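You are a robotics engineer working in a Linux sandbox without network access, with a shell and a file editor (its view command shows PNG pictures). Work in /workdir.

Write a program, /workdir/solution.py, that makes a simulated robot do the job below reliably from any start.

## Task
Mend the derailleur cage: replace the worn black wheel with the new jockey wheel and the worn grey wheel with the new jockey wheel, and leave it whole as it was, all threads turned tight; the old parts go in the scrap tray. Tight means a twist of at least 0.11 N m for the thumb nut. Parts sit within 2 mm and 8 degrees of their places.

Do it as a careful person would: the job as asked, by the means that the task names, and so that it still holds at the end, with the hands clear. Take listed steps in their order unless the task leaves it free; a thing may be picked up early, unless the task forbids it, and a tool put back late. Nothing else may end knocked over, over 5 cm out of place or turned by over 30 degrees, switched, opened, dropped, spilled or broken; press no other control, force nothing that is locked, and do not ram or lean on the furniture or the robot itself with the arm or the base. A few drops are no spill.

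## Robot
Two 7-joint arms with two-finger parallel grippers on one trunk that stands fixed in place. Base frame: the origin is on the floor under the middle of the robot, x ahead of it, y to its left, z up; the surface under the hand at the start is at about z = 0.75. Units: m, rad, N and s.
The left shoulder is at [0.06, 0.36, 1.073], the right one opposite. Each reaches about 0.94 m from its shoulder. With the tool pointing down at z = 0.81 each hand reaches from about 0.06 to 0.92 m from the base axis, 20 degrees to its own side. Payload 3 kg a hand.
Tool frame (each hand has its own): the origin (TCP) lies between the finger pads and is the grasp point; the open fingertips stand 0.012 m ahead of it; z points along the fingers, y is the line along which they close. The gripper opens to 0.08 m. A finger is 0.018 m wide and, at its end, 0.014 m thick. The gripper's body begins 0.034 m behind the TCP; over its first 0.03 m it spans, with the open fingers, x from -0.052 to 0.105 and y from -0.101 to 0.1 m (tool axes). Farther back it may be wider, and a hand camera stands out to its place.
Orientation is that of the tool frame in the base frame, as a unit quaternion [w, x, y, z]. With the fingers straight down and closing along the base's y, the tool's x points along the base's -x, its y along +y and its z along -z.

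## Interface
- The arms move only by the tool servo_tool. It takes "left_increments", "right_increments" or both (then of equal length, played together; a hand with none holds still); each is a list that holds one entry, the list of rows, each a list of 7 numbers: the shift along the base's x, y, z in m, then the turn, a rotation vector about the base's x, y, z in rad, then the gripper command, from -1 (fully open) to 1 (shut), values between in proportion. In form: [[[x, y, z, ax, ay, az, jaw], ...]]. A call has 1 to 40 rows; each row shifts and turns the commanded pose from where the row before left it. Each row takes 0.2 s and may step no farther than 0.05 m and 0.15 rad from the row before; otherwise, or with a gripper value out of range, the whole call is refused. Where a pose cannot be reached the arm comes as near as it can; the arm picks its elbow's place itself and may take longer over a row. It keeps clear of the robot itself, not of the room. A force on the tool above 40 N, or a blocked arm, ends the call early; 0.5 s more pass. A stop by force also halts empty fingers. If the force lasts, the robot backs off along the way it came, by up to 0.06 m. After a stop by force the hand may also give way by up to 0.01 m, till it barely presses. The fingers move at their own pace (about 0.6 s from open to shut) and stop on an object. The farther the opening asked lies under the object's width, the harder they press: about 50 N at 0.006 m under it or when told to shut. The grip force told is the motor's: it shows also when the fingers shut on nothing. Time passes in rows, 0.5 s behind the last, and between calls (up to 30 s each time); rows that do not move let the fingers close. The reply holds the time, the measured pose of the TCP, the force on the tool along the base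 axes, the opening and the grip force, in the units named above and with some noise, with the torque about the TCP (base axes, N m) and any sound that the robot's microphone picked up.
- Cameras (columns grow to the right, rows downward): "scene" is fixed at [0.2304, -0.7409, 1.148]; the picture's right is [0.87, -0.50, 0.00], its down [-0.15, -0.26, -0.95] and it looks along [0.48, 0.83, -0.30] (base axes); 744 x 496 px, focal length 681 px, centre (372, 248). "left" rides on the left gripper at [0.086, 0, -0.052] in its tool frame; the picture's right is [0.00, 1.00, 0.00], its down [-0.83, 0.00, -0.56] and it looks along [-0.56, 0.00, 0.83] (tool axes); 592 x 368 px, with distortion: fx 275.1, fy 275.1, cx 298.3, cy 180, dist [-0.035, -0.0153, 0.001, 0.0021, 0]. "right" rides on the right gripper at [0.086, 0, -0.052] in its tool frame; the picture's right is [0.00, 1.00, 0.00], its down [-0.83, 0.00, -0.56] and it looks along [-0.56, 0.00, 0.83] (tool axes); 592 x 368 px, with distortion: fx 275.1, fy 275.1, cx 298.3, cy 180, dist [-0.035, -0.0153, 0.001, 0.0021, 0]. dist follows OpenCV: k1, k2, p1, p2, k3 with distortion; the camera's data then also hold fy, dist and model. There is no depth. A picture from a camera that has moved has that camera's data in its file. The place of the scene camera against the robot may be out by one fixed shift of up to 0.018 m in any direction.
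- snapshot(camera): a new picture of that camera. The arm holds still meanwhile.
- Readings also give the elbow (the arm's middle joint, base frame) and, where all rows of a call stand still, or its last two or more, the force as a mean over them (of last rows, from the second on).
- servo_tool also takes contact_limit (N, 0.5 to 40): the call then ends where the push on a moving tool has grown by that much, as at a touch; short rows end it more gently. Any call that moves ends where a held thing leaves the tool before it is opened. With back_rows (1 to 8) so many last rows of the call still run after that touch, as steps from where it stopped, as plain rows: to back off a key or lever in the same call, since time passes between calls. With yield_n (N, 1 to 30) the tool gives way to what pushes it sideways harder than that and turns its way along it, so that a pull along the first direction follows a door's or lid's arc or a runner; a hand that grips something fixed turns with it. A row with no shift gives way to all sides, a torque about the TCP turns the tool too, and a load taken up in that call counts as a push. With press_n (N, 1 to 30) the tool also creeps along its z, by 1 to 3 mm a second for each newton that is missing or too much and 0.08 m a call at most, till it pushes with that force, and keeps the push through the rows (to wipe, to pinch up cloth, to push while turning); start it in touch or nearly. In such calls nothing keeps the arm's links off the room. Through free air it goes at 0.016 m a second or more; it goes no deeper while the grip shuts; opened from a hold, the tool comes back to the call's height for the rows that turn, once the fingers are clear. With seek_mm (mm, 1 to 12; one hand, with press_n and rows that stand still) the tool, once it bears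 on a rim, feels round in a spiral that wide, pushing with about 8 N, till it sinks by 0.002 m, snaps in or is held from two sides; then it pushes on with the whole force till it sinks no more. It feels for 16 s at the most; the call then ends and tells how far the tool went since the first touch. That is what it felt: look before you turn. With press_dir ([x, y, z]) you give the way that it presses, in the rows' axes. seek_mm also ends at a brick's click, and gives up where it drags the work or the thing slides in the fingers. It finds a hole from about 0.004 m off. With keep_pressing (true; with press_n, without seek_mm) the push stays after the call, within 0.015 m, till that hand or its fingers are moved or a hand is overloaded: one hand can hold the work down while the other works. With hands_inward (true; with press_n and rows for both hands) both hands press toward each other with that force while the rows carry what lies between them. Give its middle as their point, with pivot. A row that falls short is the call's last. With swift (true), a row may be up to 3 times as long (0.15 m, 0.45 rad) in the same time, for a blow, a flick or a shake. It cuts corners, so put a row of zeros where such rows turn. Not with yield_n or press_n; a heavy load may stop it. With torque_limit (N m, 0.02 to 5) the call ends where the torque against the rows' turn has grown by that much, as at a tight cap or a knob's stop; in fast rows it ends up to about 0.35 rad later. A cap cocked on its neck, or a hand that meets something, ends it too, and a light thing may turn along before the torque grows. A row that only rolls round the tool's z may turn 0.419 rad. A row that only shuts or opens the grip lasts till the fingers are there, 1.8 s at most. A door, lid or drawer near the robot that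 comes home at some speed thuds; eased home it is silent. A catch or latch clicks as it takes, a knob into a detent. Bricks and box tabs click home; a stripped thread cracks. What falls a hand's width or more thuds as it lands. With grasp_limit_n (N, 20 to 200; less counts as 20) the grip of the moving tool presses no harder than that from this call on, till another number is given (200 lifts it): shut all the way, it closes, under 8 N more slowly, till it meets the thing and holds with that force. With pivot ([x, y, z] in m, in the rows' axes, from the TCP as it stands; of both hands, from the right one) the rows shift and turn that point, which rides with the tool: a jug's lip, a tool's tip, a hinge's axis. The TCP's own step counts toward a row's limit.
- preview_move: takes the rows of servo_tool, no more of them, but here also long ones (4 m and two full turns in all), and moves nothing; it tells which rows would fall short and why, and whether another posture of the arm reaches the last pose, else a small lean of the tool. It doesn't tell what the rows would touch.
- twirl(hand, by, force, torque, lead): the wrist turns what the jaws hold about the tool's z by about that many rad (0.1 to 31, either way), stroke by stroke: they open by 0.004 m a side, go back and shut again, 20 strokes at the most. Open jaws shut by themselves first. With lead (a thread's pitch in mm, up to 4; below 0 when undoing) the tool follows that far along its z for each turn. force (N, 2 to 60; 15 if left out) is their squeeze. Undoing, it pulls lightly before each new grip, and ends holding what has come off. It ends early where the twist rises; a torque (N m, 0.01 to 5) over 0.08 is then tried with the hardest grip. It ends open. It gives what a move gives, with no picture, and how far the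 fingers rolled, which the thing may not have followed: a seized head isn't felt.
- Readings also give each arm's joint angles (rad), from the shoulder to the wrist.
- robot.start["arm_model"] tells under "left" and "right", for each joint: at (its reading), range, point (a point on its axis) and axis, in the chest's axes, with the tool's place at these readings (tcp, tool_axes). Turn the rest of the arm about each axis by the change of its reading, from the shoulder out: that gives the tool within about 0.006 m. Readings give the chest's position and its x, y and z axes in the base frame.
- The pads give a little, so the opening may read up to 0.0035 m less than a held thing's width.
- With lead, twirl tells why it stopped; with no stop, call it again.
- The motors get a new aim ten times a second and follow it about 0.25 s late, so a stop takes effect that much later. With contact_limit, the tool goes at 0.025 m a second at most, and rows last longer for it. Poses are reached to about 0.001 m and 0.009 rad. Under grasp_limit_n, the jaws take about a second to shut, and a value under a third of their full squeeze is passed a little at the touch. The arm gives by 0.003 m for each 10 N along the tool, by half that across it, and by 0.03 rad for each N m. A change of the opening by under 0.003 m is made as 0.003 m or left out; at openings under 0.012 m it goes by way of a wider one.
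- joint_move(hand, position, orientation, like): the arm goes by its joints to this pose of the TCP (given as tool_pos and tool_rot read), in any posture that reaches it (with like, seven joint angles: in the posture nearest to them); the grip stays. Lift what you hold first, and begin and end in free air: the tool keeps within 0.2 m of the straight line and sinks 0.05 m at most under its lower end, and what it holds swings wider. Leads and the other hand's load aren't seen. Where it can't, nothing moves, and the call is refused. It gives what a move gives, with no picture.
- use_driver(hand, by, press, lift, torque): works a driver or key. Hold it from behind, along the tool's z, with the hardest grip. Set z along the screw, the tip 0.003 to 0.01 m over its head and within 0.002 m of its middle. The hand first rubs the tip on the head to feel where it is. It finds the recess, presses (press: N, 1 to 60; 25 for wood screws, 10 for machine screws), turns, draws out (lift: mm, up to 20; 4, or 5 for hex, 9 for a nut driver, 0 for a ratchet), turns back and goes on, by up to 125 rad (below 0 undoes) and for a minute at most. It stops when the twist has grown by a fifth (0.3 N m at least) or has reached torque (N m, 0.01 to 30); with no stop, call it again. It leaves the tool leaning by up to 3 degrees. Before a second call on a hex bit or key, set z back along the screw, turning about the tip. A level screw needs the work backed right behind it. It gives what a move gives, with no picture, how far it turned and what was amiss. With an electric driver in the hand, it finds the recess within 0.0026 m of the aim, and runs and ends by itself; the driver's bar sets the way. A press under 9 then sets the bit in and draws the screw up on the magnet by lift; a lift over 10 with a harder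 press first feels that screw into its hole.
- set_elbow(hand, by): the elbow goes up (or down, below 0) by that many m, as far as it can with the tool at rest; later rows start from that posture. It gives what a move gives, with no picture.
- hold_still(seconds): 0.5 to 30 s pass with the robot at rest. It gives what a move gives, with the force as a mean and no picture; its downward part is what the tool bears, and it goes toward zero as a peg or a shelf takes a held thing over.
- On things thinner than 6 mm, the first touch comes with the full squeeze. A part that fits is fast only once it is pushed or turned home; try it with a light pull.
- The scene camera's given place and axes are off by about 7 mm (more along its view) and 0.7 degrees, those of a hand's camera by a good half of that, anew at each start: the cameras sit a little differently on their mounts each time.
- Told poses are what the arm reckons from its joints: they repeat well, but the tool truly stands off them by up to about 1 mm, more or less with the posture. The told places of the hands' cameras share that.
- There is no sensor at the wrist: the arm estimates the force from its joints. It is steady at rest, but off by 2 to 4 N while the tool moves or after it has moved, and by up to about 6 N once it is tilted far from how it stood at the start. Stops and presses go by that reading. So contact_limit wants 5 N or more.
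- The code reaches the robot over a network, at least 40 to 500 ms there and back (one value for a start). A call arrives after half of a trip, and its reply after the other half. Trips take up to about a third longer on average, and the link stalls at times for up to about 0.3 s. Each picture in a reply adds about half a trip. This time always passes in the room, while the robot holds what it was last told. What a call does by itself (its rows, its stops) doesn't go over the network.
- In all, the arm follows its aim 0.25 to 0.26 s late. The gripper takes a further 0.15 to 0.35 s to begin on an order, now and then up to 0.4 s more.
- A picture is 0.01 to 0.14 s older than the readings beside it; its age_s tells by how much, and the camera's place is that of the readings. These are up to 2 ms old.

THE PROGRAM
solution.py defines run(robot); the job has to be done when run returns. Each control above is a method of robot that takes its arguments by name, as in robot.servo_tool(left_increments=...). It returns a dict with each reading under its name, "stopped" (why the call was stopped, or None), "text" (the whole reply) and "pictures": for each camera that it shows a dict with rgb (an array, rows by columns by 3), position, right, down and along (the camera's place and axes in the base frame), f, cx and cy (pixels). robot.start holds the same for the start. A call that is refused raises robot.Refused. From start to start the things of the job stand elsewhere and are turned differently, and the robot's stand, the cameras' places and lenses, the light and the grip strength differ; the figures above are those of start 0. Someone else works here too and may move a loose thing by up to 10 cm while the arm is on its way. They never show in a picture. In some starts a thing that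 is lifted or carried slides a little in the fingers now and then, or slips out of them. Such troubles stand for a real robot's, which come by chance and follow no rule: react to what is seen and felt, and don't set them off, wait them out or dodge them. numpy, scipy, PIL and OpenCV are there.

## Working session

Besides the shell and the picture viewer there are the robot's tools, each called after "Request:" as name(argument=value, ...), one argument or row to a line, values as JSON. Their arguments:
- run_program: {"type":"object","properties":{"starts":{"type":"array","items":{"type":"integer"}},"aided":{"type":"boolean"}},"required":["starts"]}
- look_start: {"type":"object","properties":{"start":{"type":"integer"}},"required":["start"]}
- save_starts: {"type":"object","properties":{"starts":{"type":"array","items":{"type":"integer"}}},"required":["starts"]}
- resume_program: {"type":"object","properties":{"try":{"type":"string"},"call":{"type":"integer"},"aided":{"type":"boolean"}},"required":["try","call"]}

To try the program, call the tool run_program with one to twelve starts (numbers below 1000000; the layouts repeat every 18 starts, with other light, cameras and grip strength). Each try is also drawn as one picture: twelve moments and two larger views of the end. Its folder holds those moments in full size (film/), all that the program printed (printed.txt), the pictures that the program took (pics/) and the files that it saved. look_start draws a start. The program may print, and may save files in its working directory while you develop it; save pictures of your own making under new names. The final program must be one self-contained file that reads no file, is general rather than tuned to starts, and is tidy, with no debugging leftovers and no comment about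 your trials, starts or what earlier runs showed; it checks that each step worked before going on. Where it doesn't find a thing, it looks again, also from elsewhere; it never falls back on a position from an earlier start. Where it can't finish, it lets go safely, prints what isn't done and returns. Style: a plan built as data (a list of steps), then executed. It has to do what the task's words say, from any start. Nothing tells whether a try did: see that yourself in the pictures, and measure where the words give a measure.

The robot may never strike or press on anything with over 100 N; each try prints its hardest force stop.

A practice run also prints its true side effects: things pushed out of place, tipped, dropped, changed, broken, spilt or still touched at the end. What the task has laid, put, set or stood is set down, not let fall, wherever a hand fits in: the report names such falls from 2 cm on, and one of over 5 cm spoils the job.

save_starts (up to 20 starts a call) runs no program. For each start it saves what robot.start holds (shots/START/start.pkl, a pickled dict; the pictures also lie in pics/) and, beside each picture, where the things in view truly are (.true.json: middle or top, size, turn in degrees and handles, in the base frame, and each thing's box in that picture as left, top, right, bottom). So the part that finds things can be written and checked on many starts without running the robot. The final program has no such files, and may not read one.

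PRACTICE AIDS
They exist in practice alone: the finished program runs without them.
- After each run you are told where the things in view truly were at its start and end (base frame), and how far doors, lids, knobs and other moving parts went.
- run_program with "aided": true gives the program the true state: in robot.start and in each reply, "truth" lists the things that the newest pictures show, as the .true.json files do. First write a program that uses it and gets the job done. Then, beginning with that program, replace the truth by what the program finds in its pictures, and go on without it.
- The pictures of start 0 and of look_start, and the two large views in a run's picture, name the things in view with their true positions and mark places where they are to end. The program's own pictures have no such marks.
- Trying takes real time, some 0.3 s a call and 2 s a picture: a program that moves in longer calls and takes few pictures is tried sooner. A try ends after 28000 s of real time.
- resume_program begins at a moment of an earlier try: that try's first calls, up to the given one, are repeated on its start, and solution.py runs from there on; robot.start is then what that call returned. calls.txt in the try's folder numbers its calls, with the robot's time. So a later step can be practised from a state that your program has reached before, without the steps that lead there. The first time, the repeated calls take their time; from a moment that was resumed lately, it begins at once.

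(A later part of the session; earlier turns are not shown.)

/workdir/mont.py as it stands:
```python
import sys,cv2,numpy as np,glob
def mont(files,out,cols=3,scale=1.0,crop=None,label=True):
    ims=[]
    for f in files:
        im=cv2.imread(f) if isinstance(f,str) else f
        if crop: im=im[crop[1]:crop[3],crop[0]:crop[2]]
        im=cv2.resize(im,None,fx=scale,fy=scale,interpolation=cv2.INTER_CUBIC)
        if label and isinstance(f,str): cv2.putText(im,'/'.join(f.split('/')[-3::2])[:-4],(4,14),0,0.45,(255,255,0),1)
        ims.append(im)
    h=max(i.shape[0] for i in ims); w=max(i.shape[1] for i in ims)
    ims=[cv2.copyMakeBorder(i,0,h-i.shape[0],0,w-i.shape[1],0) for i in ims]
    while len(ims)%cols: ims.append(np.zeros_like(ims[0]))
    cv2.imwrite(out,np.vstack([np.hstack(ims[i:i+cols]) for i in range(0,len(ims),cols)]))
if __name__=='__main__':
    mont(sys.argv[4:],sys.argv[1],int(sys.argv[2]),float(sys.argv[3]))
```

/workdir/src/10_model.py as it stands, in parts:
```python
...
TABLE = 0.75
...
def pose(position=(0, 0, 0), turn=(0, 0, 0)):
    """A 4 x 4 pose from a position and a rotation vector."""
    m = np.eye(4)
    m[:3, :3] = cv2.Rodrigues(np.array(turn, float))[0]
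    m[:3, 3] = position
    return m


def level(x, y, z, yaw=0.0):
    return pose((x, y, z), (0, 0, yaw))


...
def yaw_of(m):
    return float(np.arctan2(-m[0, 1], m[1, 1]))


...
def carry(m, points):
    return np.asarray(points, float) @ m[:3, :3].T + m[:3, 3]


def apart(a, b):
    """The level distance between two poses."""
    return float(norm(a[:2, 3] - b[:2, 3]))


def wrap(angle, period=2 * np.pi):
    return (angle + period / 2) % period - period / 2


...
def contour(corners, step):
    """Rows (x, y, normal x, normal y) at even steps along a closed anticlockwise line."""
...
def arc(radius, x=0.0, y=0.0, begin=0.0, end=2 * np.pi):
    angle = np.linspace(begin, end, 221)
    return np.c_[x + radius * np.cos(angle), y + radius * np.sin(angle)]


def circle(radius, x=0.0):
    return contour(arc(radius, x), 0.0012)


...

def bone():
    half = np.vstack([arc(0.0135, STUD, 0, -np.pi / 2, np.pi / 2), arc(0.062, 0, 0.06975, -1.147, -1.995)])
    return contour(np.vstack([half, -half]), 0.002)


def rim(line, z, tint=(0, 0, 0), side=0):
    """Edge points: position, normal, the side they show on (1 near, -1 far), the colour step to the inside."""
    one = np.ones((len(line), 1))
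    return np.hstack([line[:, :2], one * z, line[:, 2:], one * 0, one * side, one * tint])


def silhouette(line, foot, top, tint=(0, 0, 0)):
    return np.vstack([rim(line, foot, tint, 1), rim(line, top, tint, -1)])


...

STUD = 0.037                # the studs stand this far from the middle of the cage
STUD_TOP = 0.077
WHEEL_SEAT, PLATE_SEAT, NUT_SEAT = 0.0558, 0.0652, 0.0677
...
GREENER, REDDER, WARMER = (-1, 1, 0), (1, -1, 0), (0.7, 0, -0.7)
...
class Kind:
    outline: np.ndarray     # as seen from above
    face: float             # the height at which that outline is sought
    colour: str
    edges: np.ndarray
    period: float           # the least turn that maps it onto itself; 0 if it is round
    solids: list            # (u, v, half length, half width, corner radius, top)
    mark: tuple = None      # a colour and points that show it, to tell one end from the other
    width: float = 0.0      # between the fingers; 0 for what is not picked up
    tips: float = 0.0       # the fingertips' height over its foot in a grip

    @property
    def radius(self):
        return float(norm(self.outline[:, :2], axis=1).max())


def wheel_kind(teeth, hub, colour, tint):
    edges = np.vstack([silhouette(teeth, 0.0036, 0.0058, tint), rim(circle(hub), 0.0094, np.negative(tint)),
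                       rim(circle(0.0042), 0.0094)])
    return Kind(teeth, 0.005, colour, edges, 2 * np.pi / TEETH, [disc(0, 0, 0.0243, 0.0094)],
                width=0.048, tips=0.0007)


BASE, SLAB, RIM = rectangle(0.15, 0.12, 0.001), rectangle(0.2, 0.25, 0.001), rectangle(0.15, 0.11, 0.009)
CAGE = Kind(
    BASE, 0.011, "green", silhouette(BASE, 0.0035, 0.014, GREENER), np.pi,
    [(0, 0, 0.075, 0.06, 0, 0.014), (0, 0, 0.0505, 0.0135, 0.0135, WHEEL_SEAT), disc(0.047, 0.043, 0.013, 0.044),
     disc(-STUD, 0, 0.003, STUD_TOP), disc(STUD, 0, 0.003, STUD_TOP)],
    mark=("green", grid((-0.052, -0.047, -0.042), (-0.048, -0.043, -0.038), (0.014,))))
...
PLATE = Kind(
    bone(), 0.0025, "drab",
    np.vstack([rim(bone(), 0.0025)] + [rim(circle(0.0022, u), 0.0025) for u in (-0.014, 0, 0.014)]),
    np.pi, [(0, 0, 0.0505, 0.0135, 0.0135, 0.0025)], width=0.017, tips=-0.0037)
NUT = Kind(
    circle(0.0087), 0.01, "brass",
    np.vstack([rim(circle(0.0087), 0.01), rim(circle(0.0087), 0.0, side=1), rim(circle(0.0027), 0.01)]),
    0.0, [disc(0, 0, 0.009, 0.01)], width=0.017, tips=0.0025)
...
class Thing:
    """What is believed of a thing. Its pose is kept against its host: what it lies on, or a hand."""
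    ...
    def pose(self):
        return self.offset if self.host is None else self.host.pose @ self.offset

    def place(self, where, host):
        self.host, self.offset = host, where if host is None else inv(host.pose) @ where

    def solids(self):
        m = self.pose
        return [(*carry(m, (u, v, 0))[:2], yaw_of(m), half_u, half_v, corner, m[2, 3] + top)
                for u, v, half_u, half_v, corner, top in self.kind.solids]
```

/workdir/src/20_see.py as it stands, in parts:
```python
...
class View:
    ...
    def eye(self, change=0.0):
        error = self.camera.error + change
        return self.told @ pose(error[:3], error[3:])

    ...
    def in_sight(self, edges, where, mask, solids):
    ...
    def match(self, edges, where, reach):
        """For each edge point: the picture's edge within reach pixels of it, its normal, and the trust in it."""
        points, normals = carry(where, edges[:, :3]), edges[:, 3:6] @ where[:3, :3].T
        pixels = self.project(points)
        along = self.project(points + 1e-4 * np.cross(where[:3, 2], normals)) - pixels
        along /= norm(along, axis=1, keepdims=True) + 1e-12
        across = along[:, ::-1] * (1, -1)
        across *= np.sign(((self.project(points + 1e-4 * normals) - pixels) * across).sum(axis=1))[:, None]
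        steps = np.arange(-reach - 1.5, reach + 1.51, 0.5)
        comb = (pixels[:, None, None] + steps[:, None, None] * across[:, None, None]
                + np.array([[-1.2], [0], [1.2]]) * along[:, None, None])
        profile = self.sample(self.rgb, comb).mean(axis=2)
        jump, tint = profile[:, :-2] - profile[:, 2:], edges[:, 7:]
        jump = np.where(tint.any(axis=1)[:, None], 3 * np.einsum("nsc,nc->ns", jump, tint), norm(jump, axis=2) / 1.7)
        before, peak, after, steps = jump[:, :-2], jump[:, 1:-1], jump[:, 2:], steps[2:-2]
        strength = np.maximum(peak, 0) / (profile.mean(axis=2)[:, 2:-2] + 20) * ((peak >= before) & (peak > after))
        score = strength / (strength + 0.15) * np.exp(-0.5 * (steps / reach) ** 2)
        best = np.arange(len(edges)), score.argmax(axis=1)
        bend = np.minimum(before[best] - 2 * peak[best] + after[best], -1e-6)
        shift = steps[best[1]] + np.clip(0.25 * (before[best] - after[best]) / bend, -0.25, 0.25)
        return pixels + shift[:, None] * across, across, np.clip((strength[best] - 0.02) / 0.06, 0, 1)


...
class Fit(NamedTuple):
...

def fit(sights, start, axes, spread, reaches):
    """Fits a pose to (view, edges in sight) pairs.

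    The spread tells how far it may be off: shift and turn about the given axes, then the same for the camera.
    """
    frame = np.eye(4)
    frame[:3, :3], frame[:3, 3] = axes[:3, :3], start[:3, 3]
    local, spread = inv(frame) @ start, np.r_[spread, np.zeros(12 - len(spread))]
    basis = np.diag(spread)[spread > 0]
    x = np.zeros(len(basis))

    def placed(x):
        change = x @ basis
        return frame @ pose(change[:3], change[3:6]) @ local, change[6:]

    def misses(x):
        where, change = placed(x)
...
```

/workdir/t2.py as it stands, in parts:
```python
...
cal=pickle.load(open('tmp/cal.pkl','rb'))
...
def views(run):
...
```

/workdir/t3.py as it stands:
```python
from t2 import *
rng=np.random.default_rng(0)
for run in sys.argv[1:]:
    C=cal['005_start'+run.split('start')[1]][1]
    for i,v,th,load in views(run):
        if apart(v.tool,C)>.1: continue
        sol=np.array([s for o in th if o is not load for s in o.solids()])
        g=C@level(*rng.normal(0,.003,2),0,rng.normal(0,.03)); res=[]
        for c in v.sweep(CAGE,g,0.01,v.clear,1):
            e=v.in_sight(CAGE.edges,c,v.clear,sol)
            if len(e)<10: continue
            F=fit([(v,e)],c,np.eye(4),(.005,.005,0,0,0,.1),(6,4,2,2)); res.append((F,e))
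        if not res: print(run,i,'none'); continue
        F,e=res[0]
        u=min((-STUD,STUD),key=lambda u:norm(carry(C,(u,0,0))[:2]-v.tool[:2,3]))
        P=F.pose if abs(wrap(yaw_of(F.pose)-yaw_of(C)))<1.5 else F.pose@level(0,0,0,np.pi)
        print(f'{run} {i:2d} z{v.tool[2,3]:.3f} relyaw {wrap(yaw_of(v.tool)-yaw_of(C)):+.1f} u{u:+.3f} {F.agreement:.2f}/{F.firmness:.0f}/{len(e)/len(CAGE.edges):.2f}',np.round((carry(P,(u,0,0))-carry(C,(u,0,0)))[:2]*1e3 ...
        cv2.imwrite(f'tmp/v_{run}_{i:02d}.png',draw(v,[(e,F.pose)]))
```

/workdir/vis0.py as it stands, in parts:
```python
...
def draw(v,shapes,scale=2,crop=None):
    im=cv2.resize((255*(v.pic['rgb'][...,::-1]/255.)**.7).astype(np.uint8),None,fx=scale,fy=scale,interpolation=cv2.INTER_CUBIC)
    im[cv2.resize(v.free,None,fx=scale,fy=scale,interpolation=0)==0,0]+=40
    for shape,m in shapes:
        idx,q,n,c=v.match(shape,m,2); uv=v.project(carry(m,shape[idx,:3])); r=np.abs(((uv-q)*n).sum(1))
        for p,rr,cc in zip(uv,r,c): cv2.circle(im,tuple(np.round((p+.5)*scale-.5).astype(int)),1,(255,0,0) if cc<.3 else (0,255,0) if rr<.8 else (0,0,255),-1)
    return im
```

View /workdir/tmp/m.png

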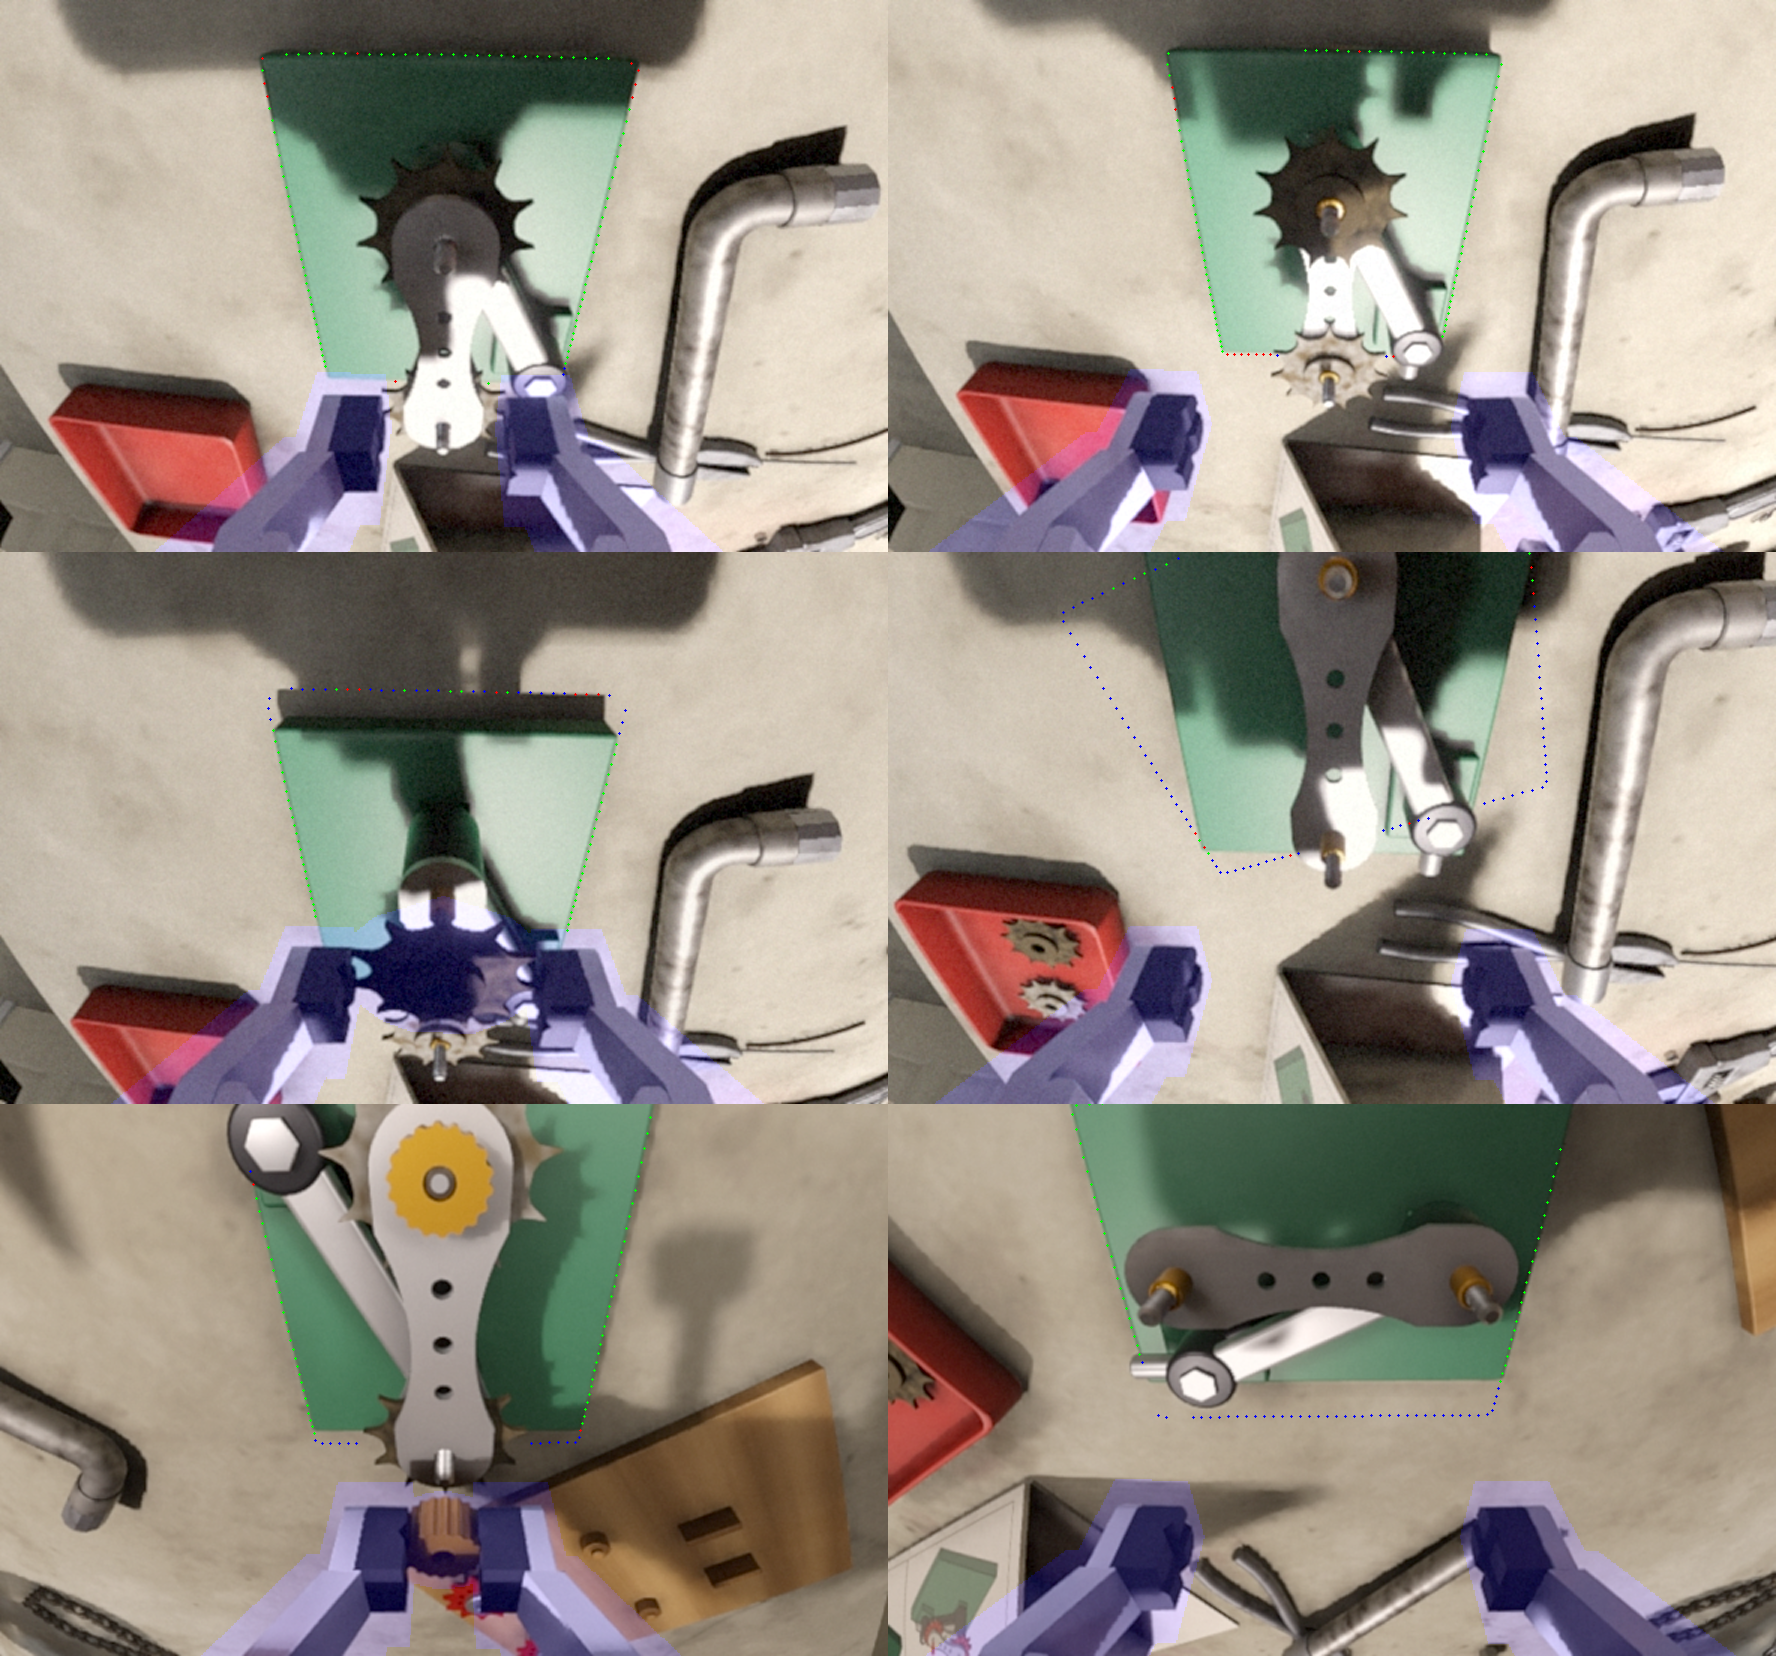

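```bash
cd /workdir; ls runs/003_start0 runs/004_start0 runs/006_start0 runs/007_start0; cut -c1-260 runs/003_start0/printed.txt | head -70
```

```text
runs/003_start0:
calls.txt
film
film.png
log.pkl
pics
printed.txt
solution.py

runs/004_start0:
calls.txt
film
film.png
log.pkl
pics
printed.txt
solution.py

runs/006_start0:
calls.txt
film
film.png
log.pkl
log.txt
pics
printed.txt
solution.py

runs/007_start0:
calls.txt
film
film.png
log.txt
pics
printed.txt
solution.py
move t 2.8 p [0.6606, 0.195, 0.8802] err [-0.4  0.   0.2] rerr [0.002 0.004 0.   ] F [-0.7, -0.3, 0.6] T [-0.09, -0.04, -0.01] w 0.04 0.0 j7 0.326 None []
hold_still{'seconds': 0.5} t 4.0 p [0.6603, 0.1952, 0.8804] err [-0.7  0.2  0.4] rerr [0. 0. 0.] F [0.3, -0.6, 0.5] T [0.05, 0.01, 0.11] w 0.04 0.2 j7 0.326 None []
hold_still{'seconds': 1} t 5.8 p [0.6603, 0.1952, 0.8803] err [-0.7  0.2  0.3] rerr [0. 0. 0.] F [0.3, -0.3, 0.5] T [0.03, 0.0, 0.1] w 0.04 0.1 j7 0.326 None []
move t 6.7 p [0.6603, 0.1952, 0.8803] err [-0.7  0.2  0.3] rerr [ 0.     0.    -0.002] F [0.1, -0.5, 0.5] T [0.05, -0.01, 0.11] w 0.04 0.0 j7 0.326 None []
move t 7.7 p [0.6603, 0.1951, 0.8803] err [-0.7  0.1  0.3] rerr [ 0.     0.    -0.002] F [0.1, -0.5, 0.4] T [0.05, -0.01, 0.11] w 0.04 0.0 j7 0.326 None []
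move t 8.6 p [0.6603, 0.1952, 0.8803] err [-1.   0.2  0.3] rerr [0. 0. 0.] F [0.2, -0.4, 0.6] T [0.05, -0.01, 0.1] w 0.04 0.1 j7 0.326 None []
move t 9.7 p [0.6609, 0.1949, 0.8804] err [-0.7 -0.1  0.4] rerr [0. 0. 0.] F [0.0, -0.2, 1.0] T [0.05, 0.03, 0.12] w 0.04 0.1 j7 0.326 None []
move t 10.6 p [0.6609, 0.1949, 0.8805] err [-1.  -0.1  0.5] rerr [0. 0. 0.] F [0.0, -0.2, 1.0] T [0.05, 0.02, 0.11] w 0.04 0.1 j7 0.326 None []
move t 11.6 p [0.6609, 0.1949, 0.8805] err [-1.3 -0.1  0.5] rerr [0. 0. 0.] F [0.0, -0.2, 1.0] T [0.05, 0.02, 0.11] w 0.04 0.1 j7 0.326 None []
move t 12.5 p [0.6626, 0.1954, 0.8805] err [0.4 0.1 0.5] rerr [0. 0. 0.] F [-0.8, -0.2, 1.0] T [-0.02, 0.0, 0.11] w 0.04 0.0 j7 0.325 None []
move t 13.4 p [0.6614, 0.1959, 0.8804] err [-0.8  0.3  0.4] rerr [0. 0. 0.] F [0.3, -0.7, 0.8] T [0.0, 0.02, 0.04] w 0.04 0.1 j7 0.325 None []
move t 14.3 p [0.6615, 0.1958, 0.8804] err [-0.7 -0.1  0.4] rerr [0. 0. 0.] F [0.4, -0.8, 0.9] T [0.02, 0.03, 0.04] w 0.04 0.0 j7 0.325 None []
move t 15.2 p [0.6615, 0.1958, 0.8804] err [-0.7 -0.4  0.4] rerr [0. 0. 0.] F [0.4, -0.7, 0.8] T [0.0, 0.03, 0.04] w 0.04 0.1 j7 0.325 None []
move t 16.6 p [0.6615, 0.1958, 0.8804] err [-0.7  0.   0.4] rerr [0. 0. 0.] F [0.3, -0.8, 0.8] T [0.01, 0.02, 0.04] w 0.04 0.1 j7 0.325 None []
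move t 17.9 p [0.6615, 0.1958, 0.8804] err [-0.7  0.4  0.4] rerr [0. 0. 0.] F [0.1, -0.7, 0.8] T [0.0, 0.01, 0.04] w 0.04 0.1 j7 0.325 None []
move t 19.3 p [0.6615, 0.1953, 0.8806] err [-0.7  0.3  0.6] rerr [0. 0. 0.] F [-0.5, -1.1, 0.8] T [0.14, -0.06, 0.03] w 0.04 0.0 j7 0.326 None []
move t 20.8 p [0.6606, 0.1952, 0.8456] err [-0.4  0.2  0.6] rerr [ 0.     0.    -0.002] F [0.3, -1.9, 0.8] T [0.11, 0.05, 0.13] w 0.04 0.1 j7 0.333 None []
move t 22.9 p [0.661, 0.1952, 0.8326] err [0.  0.2 0.6] rerr [0. 0. 0.] F [1.4, -1.1, 2.1] T [0.06, 0.22, 0.15] w 0.04 0.0 j7 0.337 None []
move t 26.3 p [0.6611, 0.1946, 0.8328] err [ 0.1 -0.4  0.8] rerr [ 0.    -0.002 -0.004] F [4.3, -2.6, 1.5] T [0.09, 0.14, 0.16] w 0.017 18.0 j7 0.335 None []
   TRUTH thumb nut [0.661, 0.195, 0.823] -77.0 0 [0.818, 0.828]
   TRUTH thumb nut [0.677, 0.123, 0.823] -77.0 0 [0.818, 0.828]
   TRUTH rear derailleur [0.669, 0.159, 0.789] -77.0 0 [0.75, 0.827]
twirl{'hand': 'left', 'by': -6.28, 'lead': -0.8, 'force': 20} t 60.3 p [0.6604, 0.1946, 0.8334] err [-0.6 -0.4  1.4] rerr [-2.000e-03 -0.000e+00  2.112e+00] F [0.0, 0.2, -0.1] T [-0.09, -0.01, -0.08] w 0.0275 0.0 j7 2.086 None ['fingers rolled: -6.283', 'strok
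   TRUTH thumb nut [0.661, 0.195, 0.823] -77.0 0 [0.818, 0.828]
   TRUTH thumb nut [0.677, 0.123, 0.823] -77.0 0 [0.818, 0.828]
   TRUTH rear derailleur [0.669, 0.159, 0.789] -77.0 0 [0.75, 0.827]
twirl{'hand': 'left', 'by': -6.28, 'lead': -0.8, 'force': 20} t 113.5 p [0.6601, 0.1945, 0.8347] err [-0.9 -0.5  2.7] rerr [-0.006 -0.002 -1.066] F [0.8, 0.4, 0.8] T [-0.1, 0.17, 0.06] w 0.027 0.0 j7 -0.71 None ['fingers rolled: -6.283', 'strokes: 5']
   TRUTH thumb nut [0.661, 0.195, 0.824] -84.0 0 [0.819, 0.829]
   TRUTH thumb nut [0.677, 0.123, 0.823] -77.0 0 [0.818, 0.828]
   TRUTH rear derailleur [0.669, 0.159, 0.789] -77.0 0 [0.75, 0.827]
twirl{'hand': 'left', 'by': -6.28, 'lead': -0.8, 'force': 20} t 139.0 p [0.6606, 0.1944, 0.836] err [-0.4 -0.6  4. ] rerr [-0.005  0.01   2.077] F [0.8, 0.1, 0.0] T [-0.1, 0.21, 0.06] w 0.0259 0.0 j7 2.08 None ['fingers rolled: -6.283', 'strokes: 3']
   TRUTH thumb nut [0.661, 0.195, 0.825] -84.0 0 [0.82, 0.83]
   TRUTH thumb nut [0.677, 0.123, 0.823] -77.0 0 [0.818, 0.828]
   TRUTH rear derailleur [0.669, 0.159, 0.789] -77.0 0 [0.75, 0.827]
twirl{'hand': 'left', 'by': -6.28, 'lead': -0.8, 'force': 20} t 173.0 p [0.6601, 0.1943, 0.8375] err [-0.9 -0.7  5.5] rerr [-0.005  0.005  2.071] F [-0.2, -0.2, 0.4] T [-0.07, -0.01, 0.1] w 0.0259 0.1 j7 2.082 None ['fingers rolled: -6.283', 'strokes: 3']
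   TRUTH thumb nut [0.66, 0.195, 0.825] -84.0 0 [0.82, 0.83]
   TRUTH thumb nut [0.677, 0.123, 0.823] -77.0 0 [0.818, 0.828]
   TRUTH rear derailleur [0.669, 0.159, 0.789] -77.0 0 [0.75, 0.827]
twirl{'hand': 'left', 'by': -6.28, 'lead': -0.8, 'force': 20} t 206.1 p [0.6601, 0.1947, 0.838] err [-0.9 -0.3  6. ] rerr [-2.000e-03  7.000e-03  2.071e+00] F [0.0, -0.5, 0.2] T [0.04, 0.07, 0.1] w 0.0259 0.1 j7 2.082 None ['fingers rolled: -6.283', 'strokes: 
   TRUTH thumb nut [0.66, 0.195, 0.826] -84.0 0 [0.821, 0.831]
   TRUTH thumb nut [0.677, 0.123, 0.823] -77.0 0 [0.818, 0.828]
   TRUTH rear derailleur [0.669, 0.159, 0.789] -77.0 0 [0.75, 0.827]
```

```bash
cd /workdir; f=$(ls runs/006_start0/*.txt | head -5); echo $f; cat runs/006_start0/log.txt runs/006_start0/printed.txt 2>/dev/null| cut -c1-330 | grep -v "^roll\|^rows" | sed -n 20,75p
```

```text
runs/006_start0/calls.txt runs/006_start0/log.txt runs/006_start0/printed.txt
   TRUTH thumb nut [0.661, 0.195, 0.828] -163.0 0 [0.823, 0.833]
   TRUTH thumb nut [0.677, 0.123, 0.823] -77.0 0 [0.818, 0.828]
   TRUTH rear derailleur [0.669, 0.16, 0.789] -77.0 0 [0.75, 0.827]
regrip rt 236 t 80.8 p [0.661, 0.1954, 0.837] err [0.  0.4 1. ] rerr [ 0.004  0.001 -0.002] F [0.9, -0.7, 0.9] T [0.12, 0.2, 0.08] w 0.0165 49.7 j7 0.723 None []
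HOME [0.661  0.1954 0.837 ]
up rt 240 t 82.1 p [0.6605, 0.1955, 0.8478] err [-0.5  0.5  0.8] rerr [ 0.004  0.001 -0.002] F [1.1, -0.8, -1.5] T [0.04, 0.09, 0.13] w 0.0165 50.0 j7 0.724 None []
over rt 242 t 83.3 p [0.6606, 0.1955, 0.8445] err [-0.4  0.1  0.5] rerr [ 0.004  0.001 -0.002] F [1.5, -0.4, 0.7] T [0.19, 0.14, 0.11] w 0.0165 50.3 j7 0.723 None []
TRY thumb nut (0, 0, 0) actual off [ 0.3  0.3 -7.5]
down rt 248 t 85.0 p [0.6609, 0.1953, 0.8369] err [-0.1 -0.1  2.9] rerr [ 0.002 -0.001 -0.002] F [0.8, -0.6, 2.3] T [-0.1, -0.02, 0.11] w 0.0159 49.5 j7 0.723 stopped in row 4 (left hand): the force on the tool changed by as much as was asked; the commanded pose now lies on the row's line, as far along as the tool got ["stopped 
   got [ 0.1 -0.   0.1]
   TRUTH thumb nut [0.661, 0.196, 0.828] -175.0 0 [0.823, 0.833]
   TRUTH thumb nut [0.677, 0.123, 0.823] -77.0 0 [0.818, 0.828]
   TRUTH rear derailleur [0.669, 0.16, 0.789] -77.0 0 [0.75, 0.827]
up rt 256 t 86.6 p [0.6589, 0.1944, 0.8387] err [-2.  -0.9 -8.3] rerr [0.004 0.009 0.   ] F [1.6, -2.8, -17.3] T [0.06, 0.04, 0.06] w 0.0159 49.7 j7 0.728 None []
over rt 261 t 87.7 p [0.6596, 0.1957, 0.8385] err [-0.6  0.8 -5.5] rerr [-0.003  0.003  0.007] F [-1.6, 0.1, -15.7] T [-0.04, 0.09, 0.02] w 0.0159 50.0 j7 0.723 None []
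TRY thumb nut (0.8, 0, 0) actual off [ 1.   0.9 -1.5]
down rt 268 t 89.2 p [0.66, 0.1968, 0.8372] err [-0.2  1.9  3.2] rerr [-0.007  0.004  0.007] F [-3.8, 2.5, -4.3] T [-0.04, 0.14, 0.0] w 0.0159 50.0 j7 0.717 stopped in row 4 (left hand): the force on the tool changed by as much as was asked; the commanded pose now lies on the row's line, as far along as the tool got ["stopped in
   got [ 0.1  1.7 -0.2]
   TRUTH thumb nut [0.66, 0.197, 0.828] -175.0 0 [0.823, 0.833]
   TRUTH thumb nut [0.677, 0.125, 0.823] -77.0 0 [0.818, 0.828]
   TRUTH rear derailleur [0.668, 0.161, 0.789] -77.0 0 [0.75, 0.827]
up rt 276 t 90.8 p [0.6595, 0.1949, 0.8408] err [-0.5 -1.9 -6.2] rerr [ 0.004  0.001 -0.   ] F [1.6, -1.6, -18.8] T [-0.05, 0.07, 0.03] w 0.0159 50.0 j7 0.724 None []
over rt 282 t 91.9 p [0.6595, 0.1965, 0.8394] err [ 0.1 -1.5 -4.6] rerr [ 0.003  0.003 -0.002] F [-0.1, -0.6, -14.9] T [-0.05, 0.1, 0.01] w 0.0159 49.8 j7 0.723 None []
TRY thumb nut (0, 1.3, 0) actual off [ 0.6 -0.  -2.4]
down rt 288 t 93.4 p [0.6592, 0.1976, 0.8378] err [-0.2 -0.4  3.8] rerr [ 0.004  0.001 -0.002] F [-2.9, 1.5, -4.6] T [-0.18, 0.19, -0.02] w 0.0159 50.1 j7 0.717 stopped in row 4 (left hand): the force on the tool changed by as much as was asked; the commanded pose now lies on the row's line, as far along as the tool got ["stoppe
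   got [ 0.3  1.1 -0.8]
   TRUTH thumb nut [0.659, 0.198, 0.828] -175.0 0 [0.823, 0.833]
   TRUTH thumb nut [0.676, 0.126, 0.823] -77.0 0 [0.818, 0.828]
   TRUTH rear derailleur [0.668, 0.162, 0.789] -77.0 0 [0.75, 0.827]
up rt 296 t 95.0 p [0.6592, 0.1955, 0.841] err [ 0.  -2.1 -6. ] rerr [ 0.006  0.001 -0.002] F [1.7, -1.8, -17.8] T [0.02, 0.04, 0.0] w 0.0159 50.2 j7 0.728 None []
over rt 301 t 96.1 p [0.6603, 0.1977, 0.8396] err [-0.5 -0.7 -4.4] rerr [ 0.004 -0.001 -0.003] F [-1.8, 0.4, -12.6] T [-0.02, 0.24, 0.03] w 0.0159 50.6 j7 0.721 None []
TRY thumb nut (-1.8, 0, 0) actual off [-1.  -0.4 -2.6]
down rt 308 t 97.6 p [0.6613, 0.1991, 0.8381] err [0.5 0.7 4.1] rerr [ 0.003 -0.005 -0.003] F [-3.2, 1.0, -5.0] T [0.09, 0.1, 0.12] w 0.0159 50.5 j7 0.716 stopped in row 4 (left hand): the force on the tool changed by as much as was asked; the commanded pose now lies on the row's line, as far along as the tool got ["stopped in r
   got [-2.6  0.4 -1.1]
   TRUTH thumb nut [0.661, 0.2, 0.828] -175.0 0 [0.823, 0.833]
   TRUTH thumb nut [0.677, 0.127, 0.823] -78.0 0 [0.818, 0.828]
   TRUTH rear derailleur [0.669, 0.163, 0.789] -78.0 0 [0.75, 0.827]
up rt 316 t 99.3 p [0.6613, 0.1968, 0.8419] err [ 0.  -2.3 -5.1] rerr [0.001 0.002 0.   ] F [1.9, -1.3, -16.6] T [-0.01, 0.14, 0.05] w 0.0157 49.8 j7 0.723 None []
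over rt 322 t 100.4 p [0.662, 0.1969, 0.8415] err [-0.4  0.  -2.5] rerr [ 0.001  0.002 -0.003] F [-3.0, 5.0, -9.7] T [-0.15, -0.12, 0.01] w 0.0157 50.1 j7 0.717 None []
TRY thumb nut (0, -2.5, 0) actual off [ 0.4 -2.3 -4.5]
down rt 330 t 102.0 p [0.6627, 0.1986, 0.8385] err [0.3 1.7 4.5] rerr [-0.002 -0.    -0.004] F [-3.7, 0.2, -4.4] T [0.23, 0.21, 0.04] w 0.0157 49.6 j7 0.709 stopped in row 4 (left hand): the force on the tool changed by as much as was asked; the commanded pose now lies on the row's line, as far along as the tool got ["stopped in
   got [-1.  -1.1 -1.5]
seek rt 353 t 106.8 p [0.6627, 0.1986, 0.8386] err [0.  0.  0.1] rerr [ 0.001 -0.006  0.   ] F [-2.9, -0.2, -3.0] T [0.22, 0.2, 0.01] w 0.0157 49.2 j7 0.71 stopped in row 3 (left hand): it sank and bears again, or is held from two sides; the commanded pose is now the measured one ['the left tool went since the first touch: [-0.0
   seek got [-1.  -1.1 -1.6]
   TRUTH thumb nut [0.663, 0.199, 0.828] -175.0 0 [0.823, 0.833]
   TRUTH thumb nut [0.678, 0.126, 0.823] -78.0 0 [0.818, 0.828]
   TRUTH rear derailleur [0.67, 0.163, 0.789] -78.0 0 [0.75, 0.827]
move rt 360 t 108.0 p [0.6627, 0.1986, 0.8386] err [0.  0.  0.5] rerr [0. 0. 0.] F [-3.6, 0.2, -0.7] T [0.23, 0.26, 0.04] w 0.0157 49.8 j7 0.71 None []
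move rt 364 t 109.5 p [0.6631, 0.1985, 0.8394] err [ 0.4 -0.1  1.3] rerr [-0.002 -0.    -0.   ] F [1.5, -0.9, 1.3] T [0.07, 0.11, -0.02] w 0.0267 0.1 j7 0.71 None []
   TRUTH thumb nut [0.663, 0.199, 0.828] -175.0 0 [0.823, 0.833]
   TRUTH thumb nut [0.678, 0.126, 0.823] -78.0 0 [0.818, 0.828]
on rt 372 t 112.8 p [0.663, 0.1989, 0.8381] err [0.3 0.3 0.6] rerr [-0.    -0.003 -1.782] F [-0.3, -1.6, 1.9] T [0.1, 0.11, 0.09] w 0.0162 17.4 j7 1.419 stopped in row 1 (left hand): the torque grew by the amount asked; the commanded pose is now the measured one ['stopped in row 1 (left hand): the torque grew by the amount asked
   TRUTH thumb nut [0.663, 0.199, 0.828] -175.0 0 [0.823, 0.833]
   TRUTH thumb nut [0.678, 0.126, 0.823] -78.0 0 [0.818, 0.828]
   TRUTH rear derailleur [0.67, 0.163, 0.789] -78.0 0 [0.75, 0.827]
move rt 377 t 114.5 p [0.663, 0.1989, 0.8381] err [0. 0. 0.] rerr [0. 0. 0.] F [0.1, -1.5, 1.9] T [0.09, 0.09, 0.08] w 0.0273 0.1 j7 1.419 None []
```

```bash
cd /workdir; python - <<'E'
import re
p='src/10_model.py'; s=open(p).read()
s=s.replace('''    @property
    def radius(self):
        return float(norm(self.outline[:, :2], axis=1).max())
''','''    @property
    def radius(self):
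        return float(norm(self.outline[:, :2], axis=1).max())

    def solids_at(self, m):
        return [(*carry(m, (u, v, 0))[:2], yaw_of(m), half_u, half_v, corner, m[2, 3] + top)
                for u, v, half_u, half_v, corner, top in self.solids]
''')
s=s[:s.index('\n    def solids(self):')]+'\n\n'
s=s.replace('''def bone():
    half = np.vstack([arc(0.0135, STUD, 0, -np.pi / 2, np.pi / 2), arc(0.062, 0, 0.06975, -1.147, -1.995)])
    return contour(np.vstack([half, -half]), 0.002)
''','''def bone():
    half = np.vstack([arc(0.0135, STUD, 0, -np.pi / 2, np.pi / 2), arc(0.062, 0, 0.06975, -1.147, -1.995)])
    return contour(np.vstack([half, -half]), 0.002)
''')
s=s.replace('''def wheel_kind(''','''def plate_edges(z):
    return np.vstack([rim(bone(), z)] + [rim(circle(0.0022, u), z) for u in (-0.014, 0, 0.014)])


def wheel_kind(''')
s=s.replace('''    BASE, 0.011, "green", silhouette(BASE, 0.0035, 0.014, GREENER), np.pi,''','''    BASE, 0.011, "green", np.vstack([silhouette(BASE, 0.0035, 0.014, GREENER), plate_edges(WHEEL_SEAT)]), np.pi,''')
s=s.replace('''    bone(), 0.0025, "drab",
    np.vstack([rim(bone(), 0.0025)] + [rim(circle(0.0022, u), 0.0025) for u in (-0.014, 0, 0.014)]),
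    np.pi,''','''    bone(), 0.0025, "drab", plate_edges(0.0025), np.pi,
   ''')
open(p,'w').write(s)
p='src/20_see.py'; s=open(p).read()
s=s.replace('''        return pixels + shift[:, None] * across, across, np.clip((strength[best] - 0.02) / 0.06, 0, 1)''','''        trust = np.clip((strength[best] - 0.02) / 0.06, 0, 1) * (tint.any(axis=1) | (reach <= 4))
        return pixels + shift[:, None] * across, across, trust''')
open(p,'w').write(s)
E
cat > t4.py <<'E'
# height of the lower plate: fit in bare-cage views
from t1 import *
import t2
from t2 import cal,views
for S in(0,4,10):
    C=cal[f'005_start{S}'][1]; vs=[v for i,v,th,load in views(f'005_start{S}') if i>=40]
    e=plate_edges(0)
    F=fit([(v,v.in_sight(e,C@level(0,0,WHEEL_SEAT),v.clear,np.array([(0,0,0,0,0,0,0.)]))) for v in vs],C@level(0,0,WHEEL_SEAT),C,(.003,.003,.003,0,0,.05),(4,3,2,2))
    print(S,(inv(C)@F.pose)[:3,3],F.agreement)
E
sed -i 's/for s in o.solids()/for s in o.kind.solids_at(o.pose)/' t2.py t3.py; python t4.py
```

```text
0 [-0.0002  0.      0.0558] 0.8877057115198451
4 [-0.0002 -0.      0.0558] 0.8338192419825073
10 [-0.0004 -0.      0.0558] 0.8636806231742941
```

```bash
cd /workdir; cat > src/25_scene.py <<'E'
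# ---------------------------------------------------------------- keeping track of the things

FLAT = (0.005, 0.005, 0, 0, 0, 0.1)                 # spreads for a fit: shift and turn
FREE = (0.005, 0.005, 0.003, 0.03, 0.03, 0.1)
LENS = (0.004, 0.004, 0.004, 0.007, 0.007, 0.007)


class Scene:
    """The things of the job and where they are believed to lie."""

    def __init__(self, things):
        self.things = {thing.name: thing for thing in things}

    def __getitem__(self, name):
        return self.things[name]

    def resting(self):
        return [thing for thing in self.things.values() if thing.known and not thing.held]

    def solids(self, but):
        return np.array([TOP] + [solid for thing in self.resting() if thing is not but
                                 for solid in thing.kind.solids_at(thing.pose)])

    def sight(self, view, thing, where):
        """The edges that a view would show of a thing at a pose. The cage counts as one with its parts."""
        if thing.held:
            return view.in_sight(thing.kind.edges, where, view.past_fingers, np.array([TOP]))
        riders = {thing: np.eye(4)} | {part: part.offset for part in self.things.values() if part.host is thing}
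        poses = {other: other.pose for other in self.resting()} | {part: where @ m for part, m in riders.items()}
        seen = []
        for part in riders if thing.kind is CAGE else [thing]:
            solids = [TOP] + [solid for other, m in poses.items() if other is not part or part.kind is CAGE
                              for solid in other.kind.solids_at(m)]
            edges, m = view.in_sight(part.kind.edges, poses[part], view.clear, np.array(solids)), riders[part]
            seen.append(np.c_[carry(m, edges[:, :3]), edges[:, 3:6] @ m[:3, :3].T, edges[:, 6:]])
        return np.vstack(seen)

    def measure(self, thing, views, guess, spread):
        """Fits a thing from a guess, first roughly and then closely."""
        for reaches in ((12, 6, 4), (3, 2, 2)):
            sights = [(view, edges) for view in views if len(edges := self.sight(view, thing, guess)) >= 12]
            if not sights:
                return Fit(guess, np.zeros(6), 0.0, 0.0)
            found = fit(sights, guess, spread, reaches)
            guess = found.pose
        return found
E
python - <<'E'
p='/workdir/src/10_model.py'; s=open(p).read()
s=s.replace('''    def place(self, where, host):''','''    @property
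    def known(self):
        return self.offset is not None and (not isinstance(self.host, Thing) or self.host.known)

    @property
    def held(self):
        return self.host is not None and not isinstance(self.host, Thing)

    def place(self, where, host):''')
s=s.replace('''STUD = 0.037 ''','''TOP = (0, 0, 0, 9, 9, 0, TABLE)     # the table as a solid
STUD = 0.037 ''')
open(p,'w').write(s)
p='/workdir/src/20_see.py'; s=open(p).read()
s=s.replace('''def fit(sights, start, axes, spread, reaches):
    """Fits a pose to (view, edges in sight) pairs.

    The spread tells how far it may be off: shift and turn about the given axes, then the same for the camera.
    """
    frame = np.eye(4)
    frame[:3, :3], frame[:3, 3] = axes[:3, :3], start[:3, 3]
    local, spread = inv(frame) @ start, np.r_[spread, np.zeros(12 - len(spread))]
''','''def fit(sights, start, spread, reaches):
    """Fits a pose to (view, edges in sight) pairs.

    The spread tells how far it may be off: shift and turn in level axes that follow the tool's heading,
    then the same for the camera.
    """
    frame = level(*start[:3, 3], yaw_of(sights[0][0].tool))
    local, spread = inv(frame) @ start, np.r_[spread, np.zeros(12 - len(spread))]
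''')
open(p,'w').write(s)
E
cat > t5.py <<'E'
from t2 import *
rng=np.random.default_rng(0)
class H: pass
def scene_of(th,load,C,tool):
    cage=Thing('cage',CAGE,None,C); out=[cage]
    for k,t in enumerate(th):
        if t.kind is CAGE: continue
        t.name+=str(k)
        if t is load:
            h=H(); h.pose=tool; t.place(t.pose,h)
        elif t.kind.width and apart(t.pose,C)<.05 and t.pose[2,3]>.8:
            o=inv(C)@t.pose; u=0 if t.kind is PLATE else np.sign(o[0,3])*STUD
            z={PLATE:PLATE_SEAT,NUT:NUT_SEAT if o[2,3]<.069 else o[2,3]}.get(t.kind,WHEEL_SEAT)
            t.host=cage; t.offset=level(u,0,z,0 if abs(wrap(yaw_of(o)))<.03 or t.kind is PLATE else yaw_of(o))
        out.append(t)
    return Scene(out)
if __name__=='__main__':
 for run in sys.argv[1:]:
    C=cal['005_start'+run.split('start')[1]][1]
    for i,v,th,load in views(run):
        if apart(v.tool,C)>.1 or v.tool[2,3]<.843: continue
        sc=scene_of(th,load,C,v.tool); cage=sc['cage']
        g=C@level(*rng.normal(0,.002,2),0,rng.normal(0,.02))
        F=sc.measure(cage,[v],g,FLAT); e=sc.sight(v,cage,F.pose)
        u=min((-STUD,STUD),key=lambda u:norm(carry(C,(u,0,0))[:2]-v.tool[:2,3])); P=F.pose
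        print(f'{run} {i:2d} z{v.tool[2,3]:.3f} relyaw {wrap(yaw_of(v.tool)-yaw_of(C)):+.1f} u{u:+.3f} {F.agreement:.2f}/{F.firmness:.0f}/{len(e)}',np.round((carry(P,(u,0,0))-carry(C,(u,0,0)))[:2]*1e3,1),round(wrap(yaw_of(P)-yaw_of(C)),4))
        cv2.imwrite(f'tmp/v_{run}_{i:02d}.png',draw(v,[(e,F.pose)]))
E
time python t5.py 005_start0 005_start4 005_start10
```

```text
005_start0  4 z0.853 relyaw +2.5 u-0.037 0.83/140/447 [-0.3 -0.1] -0.0007
005_start0 11 z0.852 relyaw +2.5 u+0.037 0.71/81/289 [-0.   0.2] 0.002
005_start0 15 z0.871 relyaw +1.3 u-0.037 0.72/125/411 [-0.6 -0.1] 0.0029
005_start0 16 z0.850 relyaw +0.0 u+0.037 0.84/101/387 [-0.  -0.2] 0.0023
005_start0 19 z0.844 relyaw +0.0 u-0.037 0.74/48/201 [-0.3 -0. ] 0.003
005_start0 20 z0.863 relyaw +0.0 u-0.037 0.68/53/258 [-0.1 -0.4] 0.0032
005_start0 24 z0.870 relyaw +0.0 u-0.037 0.67/149/562 [-0.4  0.2] 0.0029
005_start0 25 z0.850 relyaw +0.0 u-0.037 0.39/80/564 [ 1.  -4.2] 0.0013
005_start0 32 z0.870 relyaw +0.0 u-0.037 0.66/86/425 [0.2 0.1] -0.0023
005_start0 33 z0.851 relyaw +0.0 u+0.037 0.77/92/376 [0.2 0.2] 0.0009
005_start0 36 z0.844 relyaw +0.0 u+0.037 0.92/43/209 [-0.   0.1] 0.0003
005_start0 40 z0.870 relyaw +0.0 u-0.037 0.79/48/267 [-0.1  0.1] -0.0003
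005_start0 41 z0.856 relyaw +0.0 u+0.037 0.96/45/202 [0.  0.2] 0.0016
005_start0 42 z0.856 relyaw +0.0 u-0.037 0.58/32/268 [ 0.6 -2.1] -0.0003
005_start0 43 z0.856 relyaw +1.6 u-0.037 0.95/79/222 [-0.1  0.2] 0.002
005_start0 44 z0.856 relyaw +1.6 u-0.037 0.76/93/284 [ 0.1 -0.1] 0.0003
005_start0 45 z0.856 relyaw -1.6 u-0.037 0.97/84/229 [-0.1  0.2] 0.0008
005_start0 46 z0.856 relyaw -1.6 u-0.037 0.44/61/282 [-2.7 -0.7] 0.0021
005_start4  4 z0.852 relyaw +3.1 u-0.037 0.80/101/390 [0.2 0.2] -0.0018
005_start4 11 z0.852 relyaw +3.0 u+0.037 0.76/70/224 [0.2 0.6] -0.0019
005_start4 15 z0.870 relyaw +2.0 u-0.037 0.76/129/394 [ 0.2 -0.3] -0.0029
005_start4 16 z0.851 relyaw -0.0 u-0.037 0.85/104/388 [ 0.2 -0.1] -0.0004
005_start4 19 z0.844 relyaw +0.0 u-0.037 0.69/38/194 [ 0.  -0.4] 0.0
005_start4 20 z0.864 relyaw +0.0 u-0.037 0.69/57/244 [0.2 0.1] 0.0007
005_start4 24 z0.870 relyaw +0.0 u-0.037 0.73/162/565 [0.2 0.1] -0.0004
005_start4 25 z0.850 relyaw +0.0 u-0.037 0.73/185/576 [0.1 0.4] -0.0011
005_start4 32 z0.870 relyaw -0.0 u-0.037 0.79/112/427 [0.2 0.6] 0.0011
005_start4 33 z0.850 relyaw +0.0 u+0.037 0.82/99/365 [0.1 0.2] 0.0003
005_start4 40 z0.870 relyaw +0.0 u-0.037 0.82/48/266 [0.1 0.7] 0.0018
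005_start4 41 z0.856 relyaw +0.0 u+0.037 0.91/39/197 [0.3 0.3] -0.0009
005_start4 42 z0.856 relyaw +0.0 u-0.037 0.87/65/268 [0.1 0.1] 0.0005
005_start4 43 z0.856 relyaw +1.6 u-0.037 0.82/78/221 [-0.1 -0.1] 0.0006
005_start4 44 z0.856 relyaw +1.6 u-0.037 0.83/96/282 [0.1 0.1] 0.0002
005_start4 45 z0.856 relyaw -1.6 u-0.037 0.95/81/225 [0.  0.1] 0.0001
005_start4 46 z0.856 relyaw -1.6 u-0.037 0.95/95/281 [0.  0.1] -0.0003
005_start10  4 z0.852 relyaw +2.7 u-0.037 0.75/119/429 [0.1 0.3] -0.0015
005_start10 11 z0.853 relyaw +2.6 u+0.037 0.45/41/238 [0.2 3.2] -0.0003
005_start10 15 z0.870 relyaw +1.7 u-0.037 0.79/129/407 [-0.7  0.1] 0.0034
005_start10 16 z0.850 relyaw +0.0 u-0.037 0.78/89/390 [0.2 0.1] 0.0
005_start10 19 z0.844 relyaw +0.0 u-0.037 0.59/25/197 [ 0.  -0.6] 0.0015
005_start10 20 z0.863 relyaw +0.0 u-0.037 0.71/54/248 [-0.1  0.2] 0.001
005_start10 24 z0.869 relyaw +0.0 u-0.037 0.75/168/566 [-0.2 -0.2] 0.0009
005_start10 25 z0.849 relyaw +0.0 u-0.037 0.72/171/575 [-0.1  0.3] -0.0002
005_start10 32 z0.871 relyaw -0.0 u-0.037 0.71/90/427 [-0.2  0.6] 0.0011
005_start10 33 z0.850 relyaw +0.0 u+0.037 0.73/72/370 [0.1 0.3] 0.0002
005_start10 36 z0.843 relyaw +0.0 u+0.037 0.93/38/204 [0.1 0.4] 0.0
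005_start10 40 z0.870 relyaw +0.0 u-0.037 0.82/45/266 [0.  0.5] 0.0018
005_start10 41 z0.856 relyaw +0.0 u+0.037 0.98/46/193 [-0.   0.5] 0.0004
005_start10 42 z0.856 relyaw +0.0 u-0.037 0.68/32/268 [-0.  -1.2] -0.0013
005_start10 43 z0.856 relyaw +1.6 u-0.037 0.75/73/221 [-0.   0.3] 0.0007
005_start10 44 z0.857 relyaw +1.6 u-0.037 0.83/97/284 [0.2 0.1] -0.0007
005_start10 45 z0.856 relyaw -1.6 u-0.037 0.96/82/227 [-0.  0.] -0.001
005_start10 46 z0.856 relyaw -1.6 u-0.037 0.97/96/281 [0.1 0.2] 0.0002
real	0m4.115s
user	0m4.092s
sys	0m0.214s
```

```bash
cd /workdir; python mont.py tmp/m.png 2 1 tmp/v_005_start0_{25,42,46}.png tmp/v_005_start10_11.png
```

```text
(no output)
```

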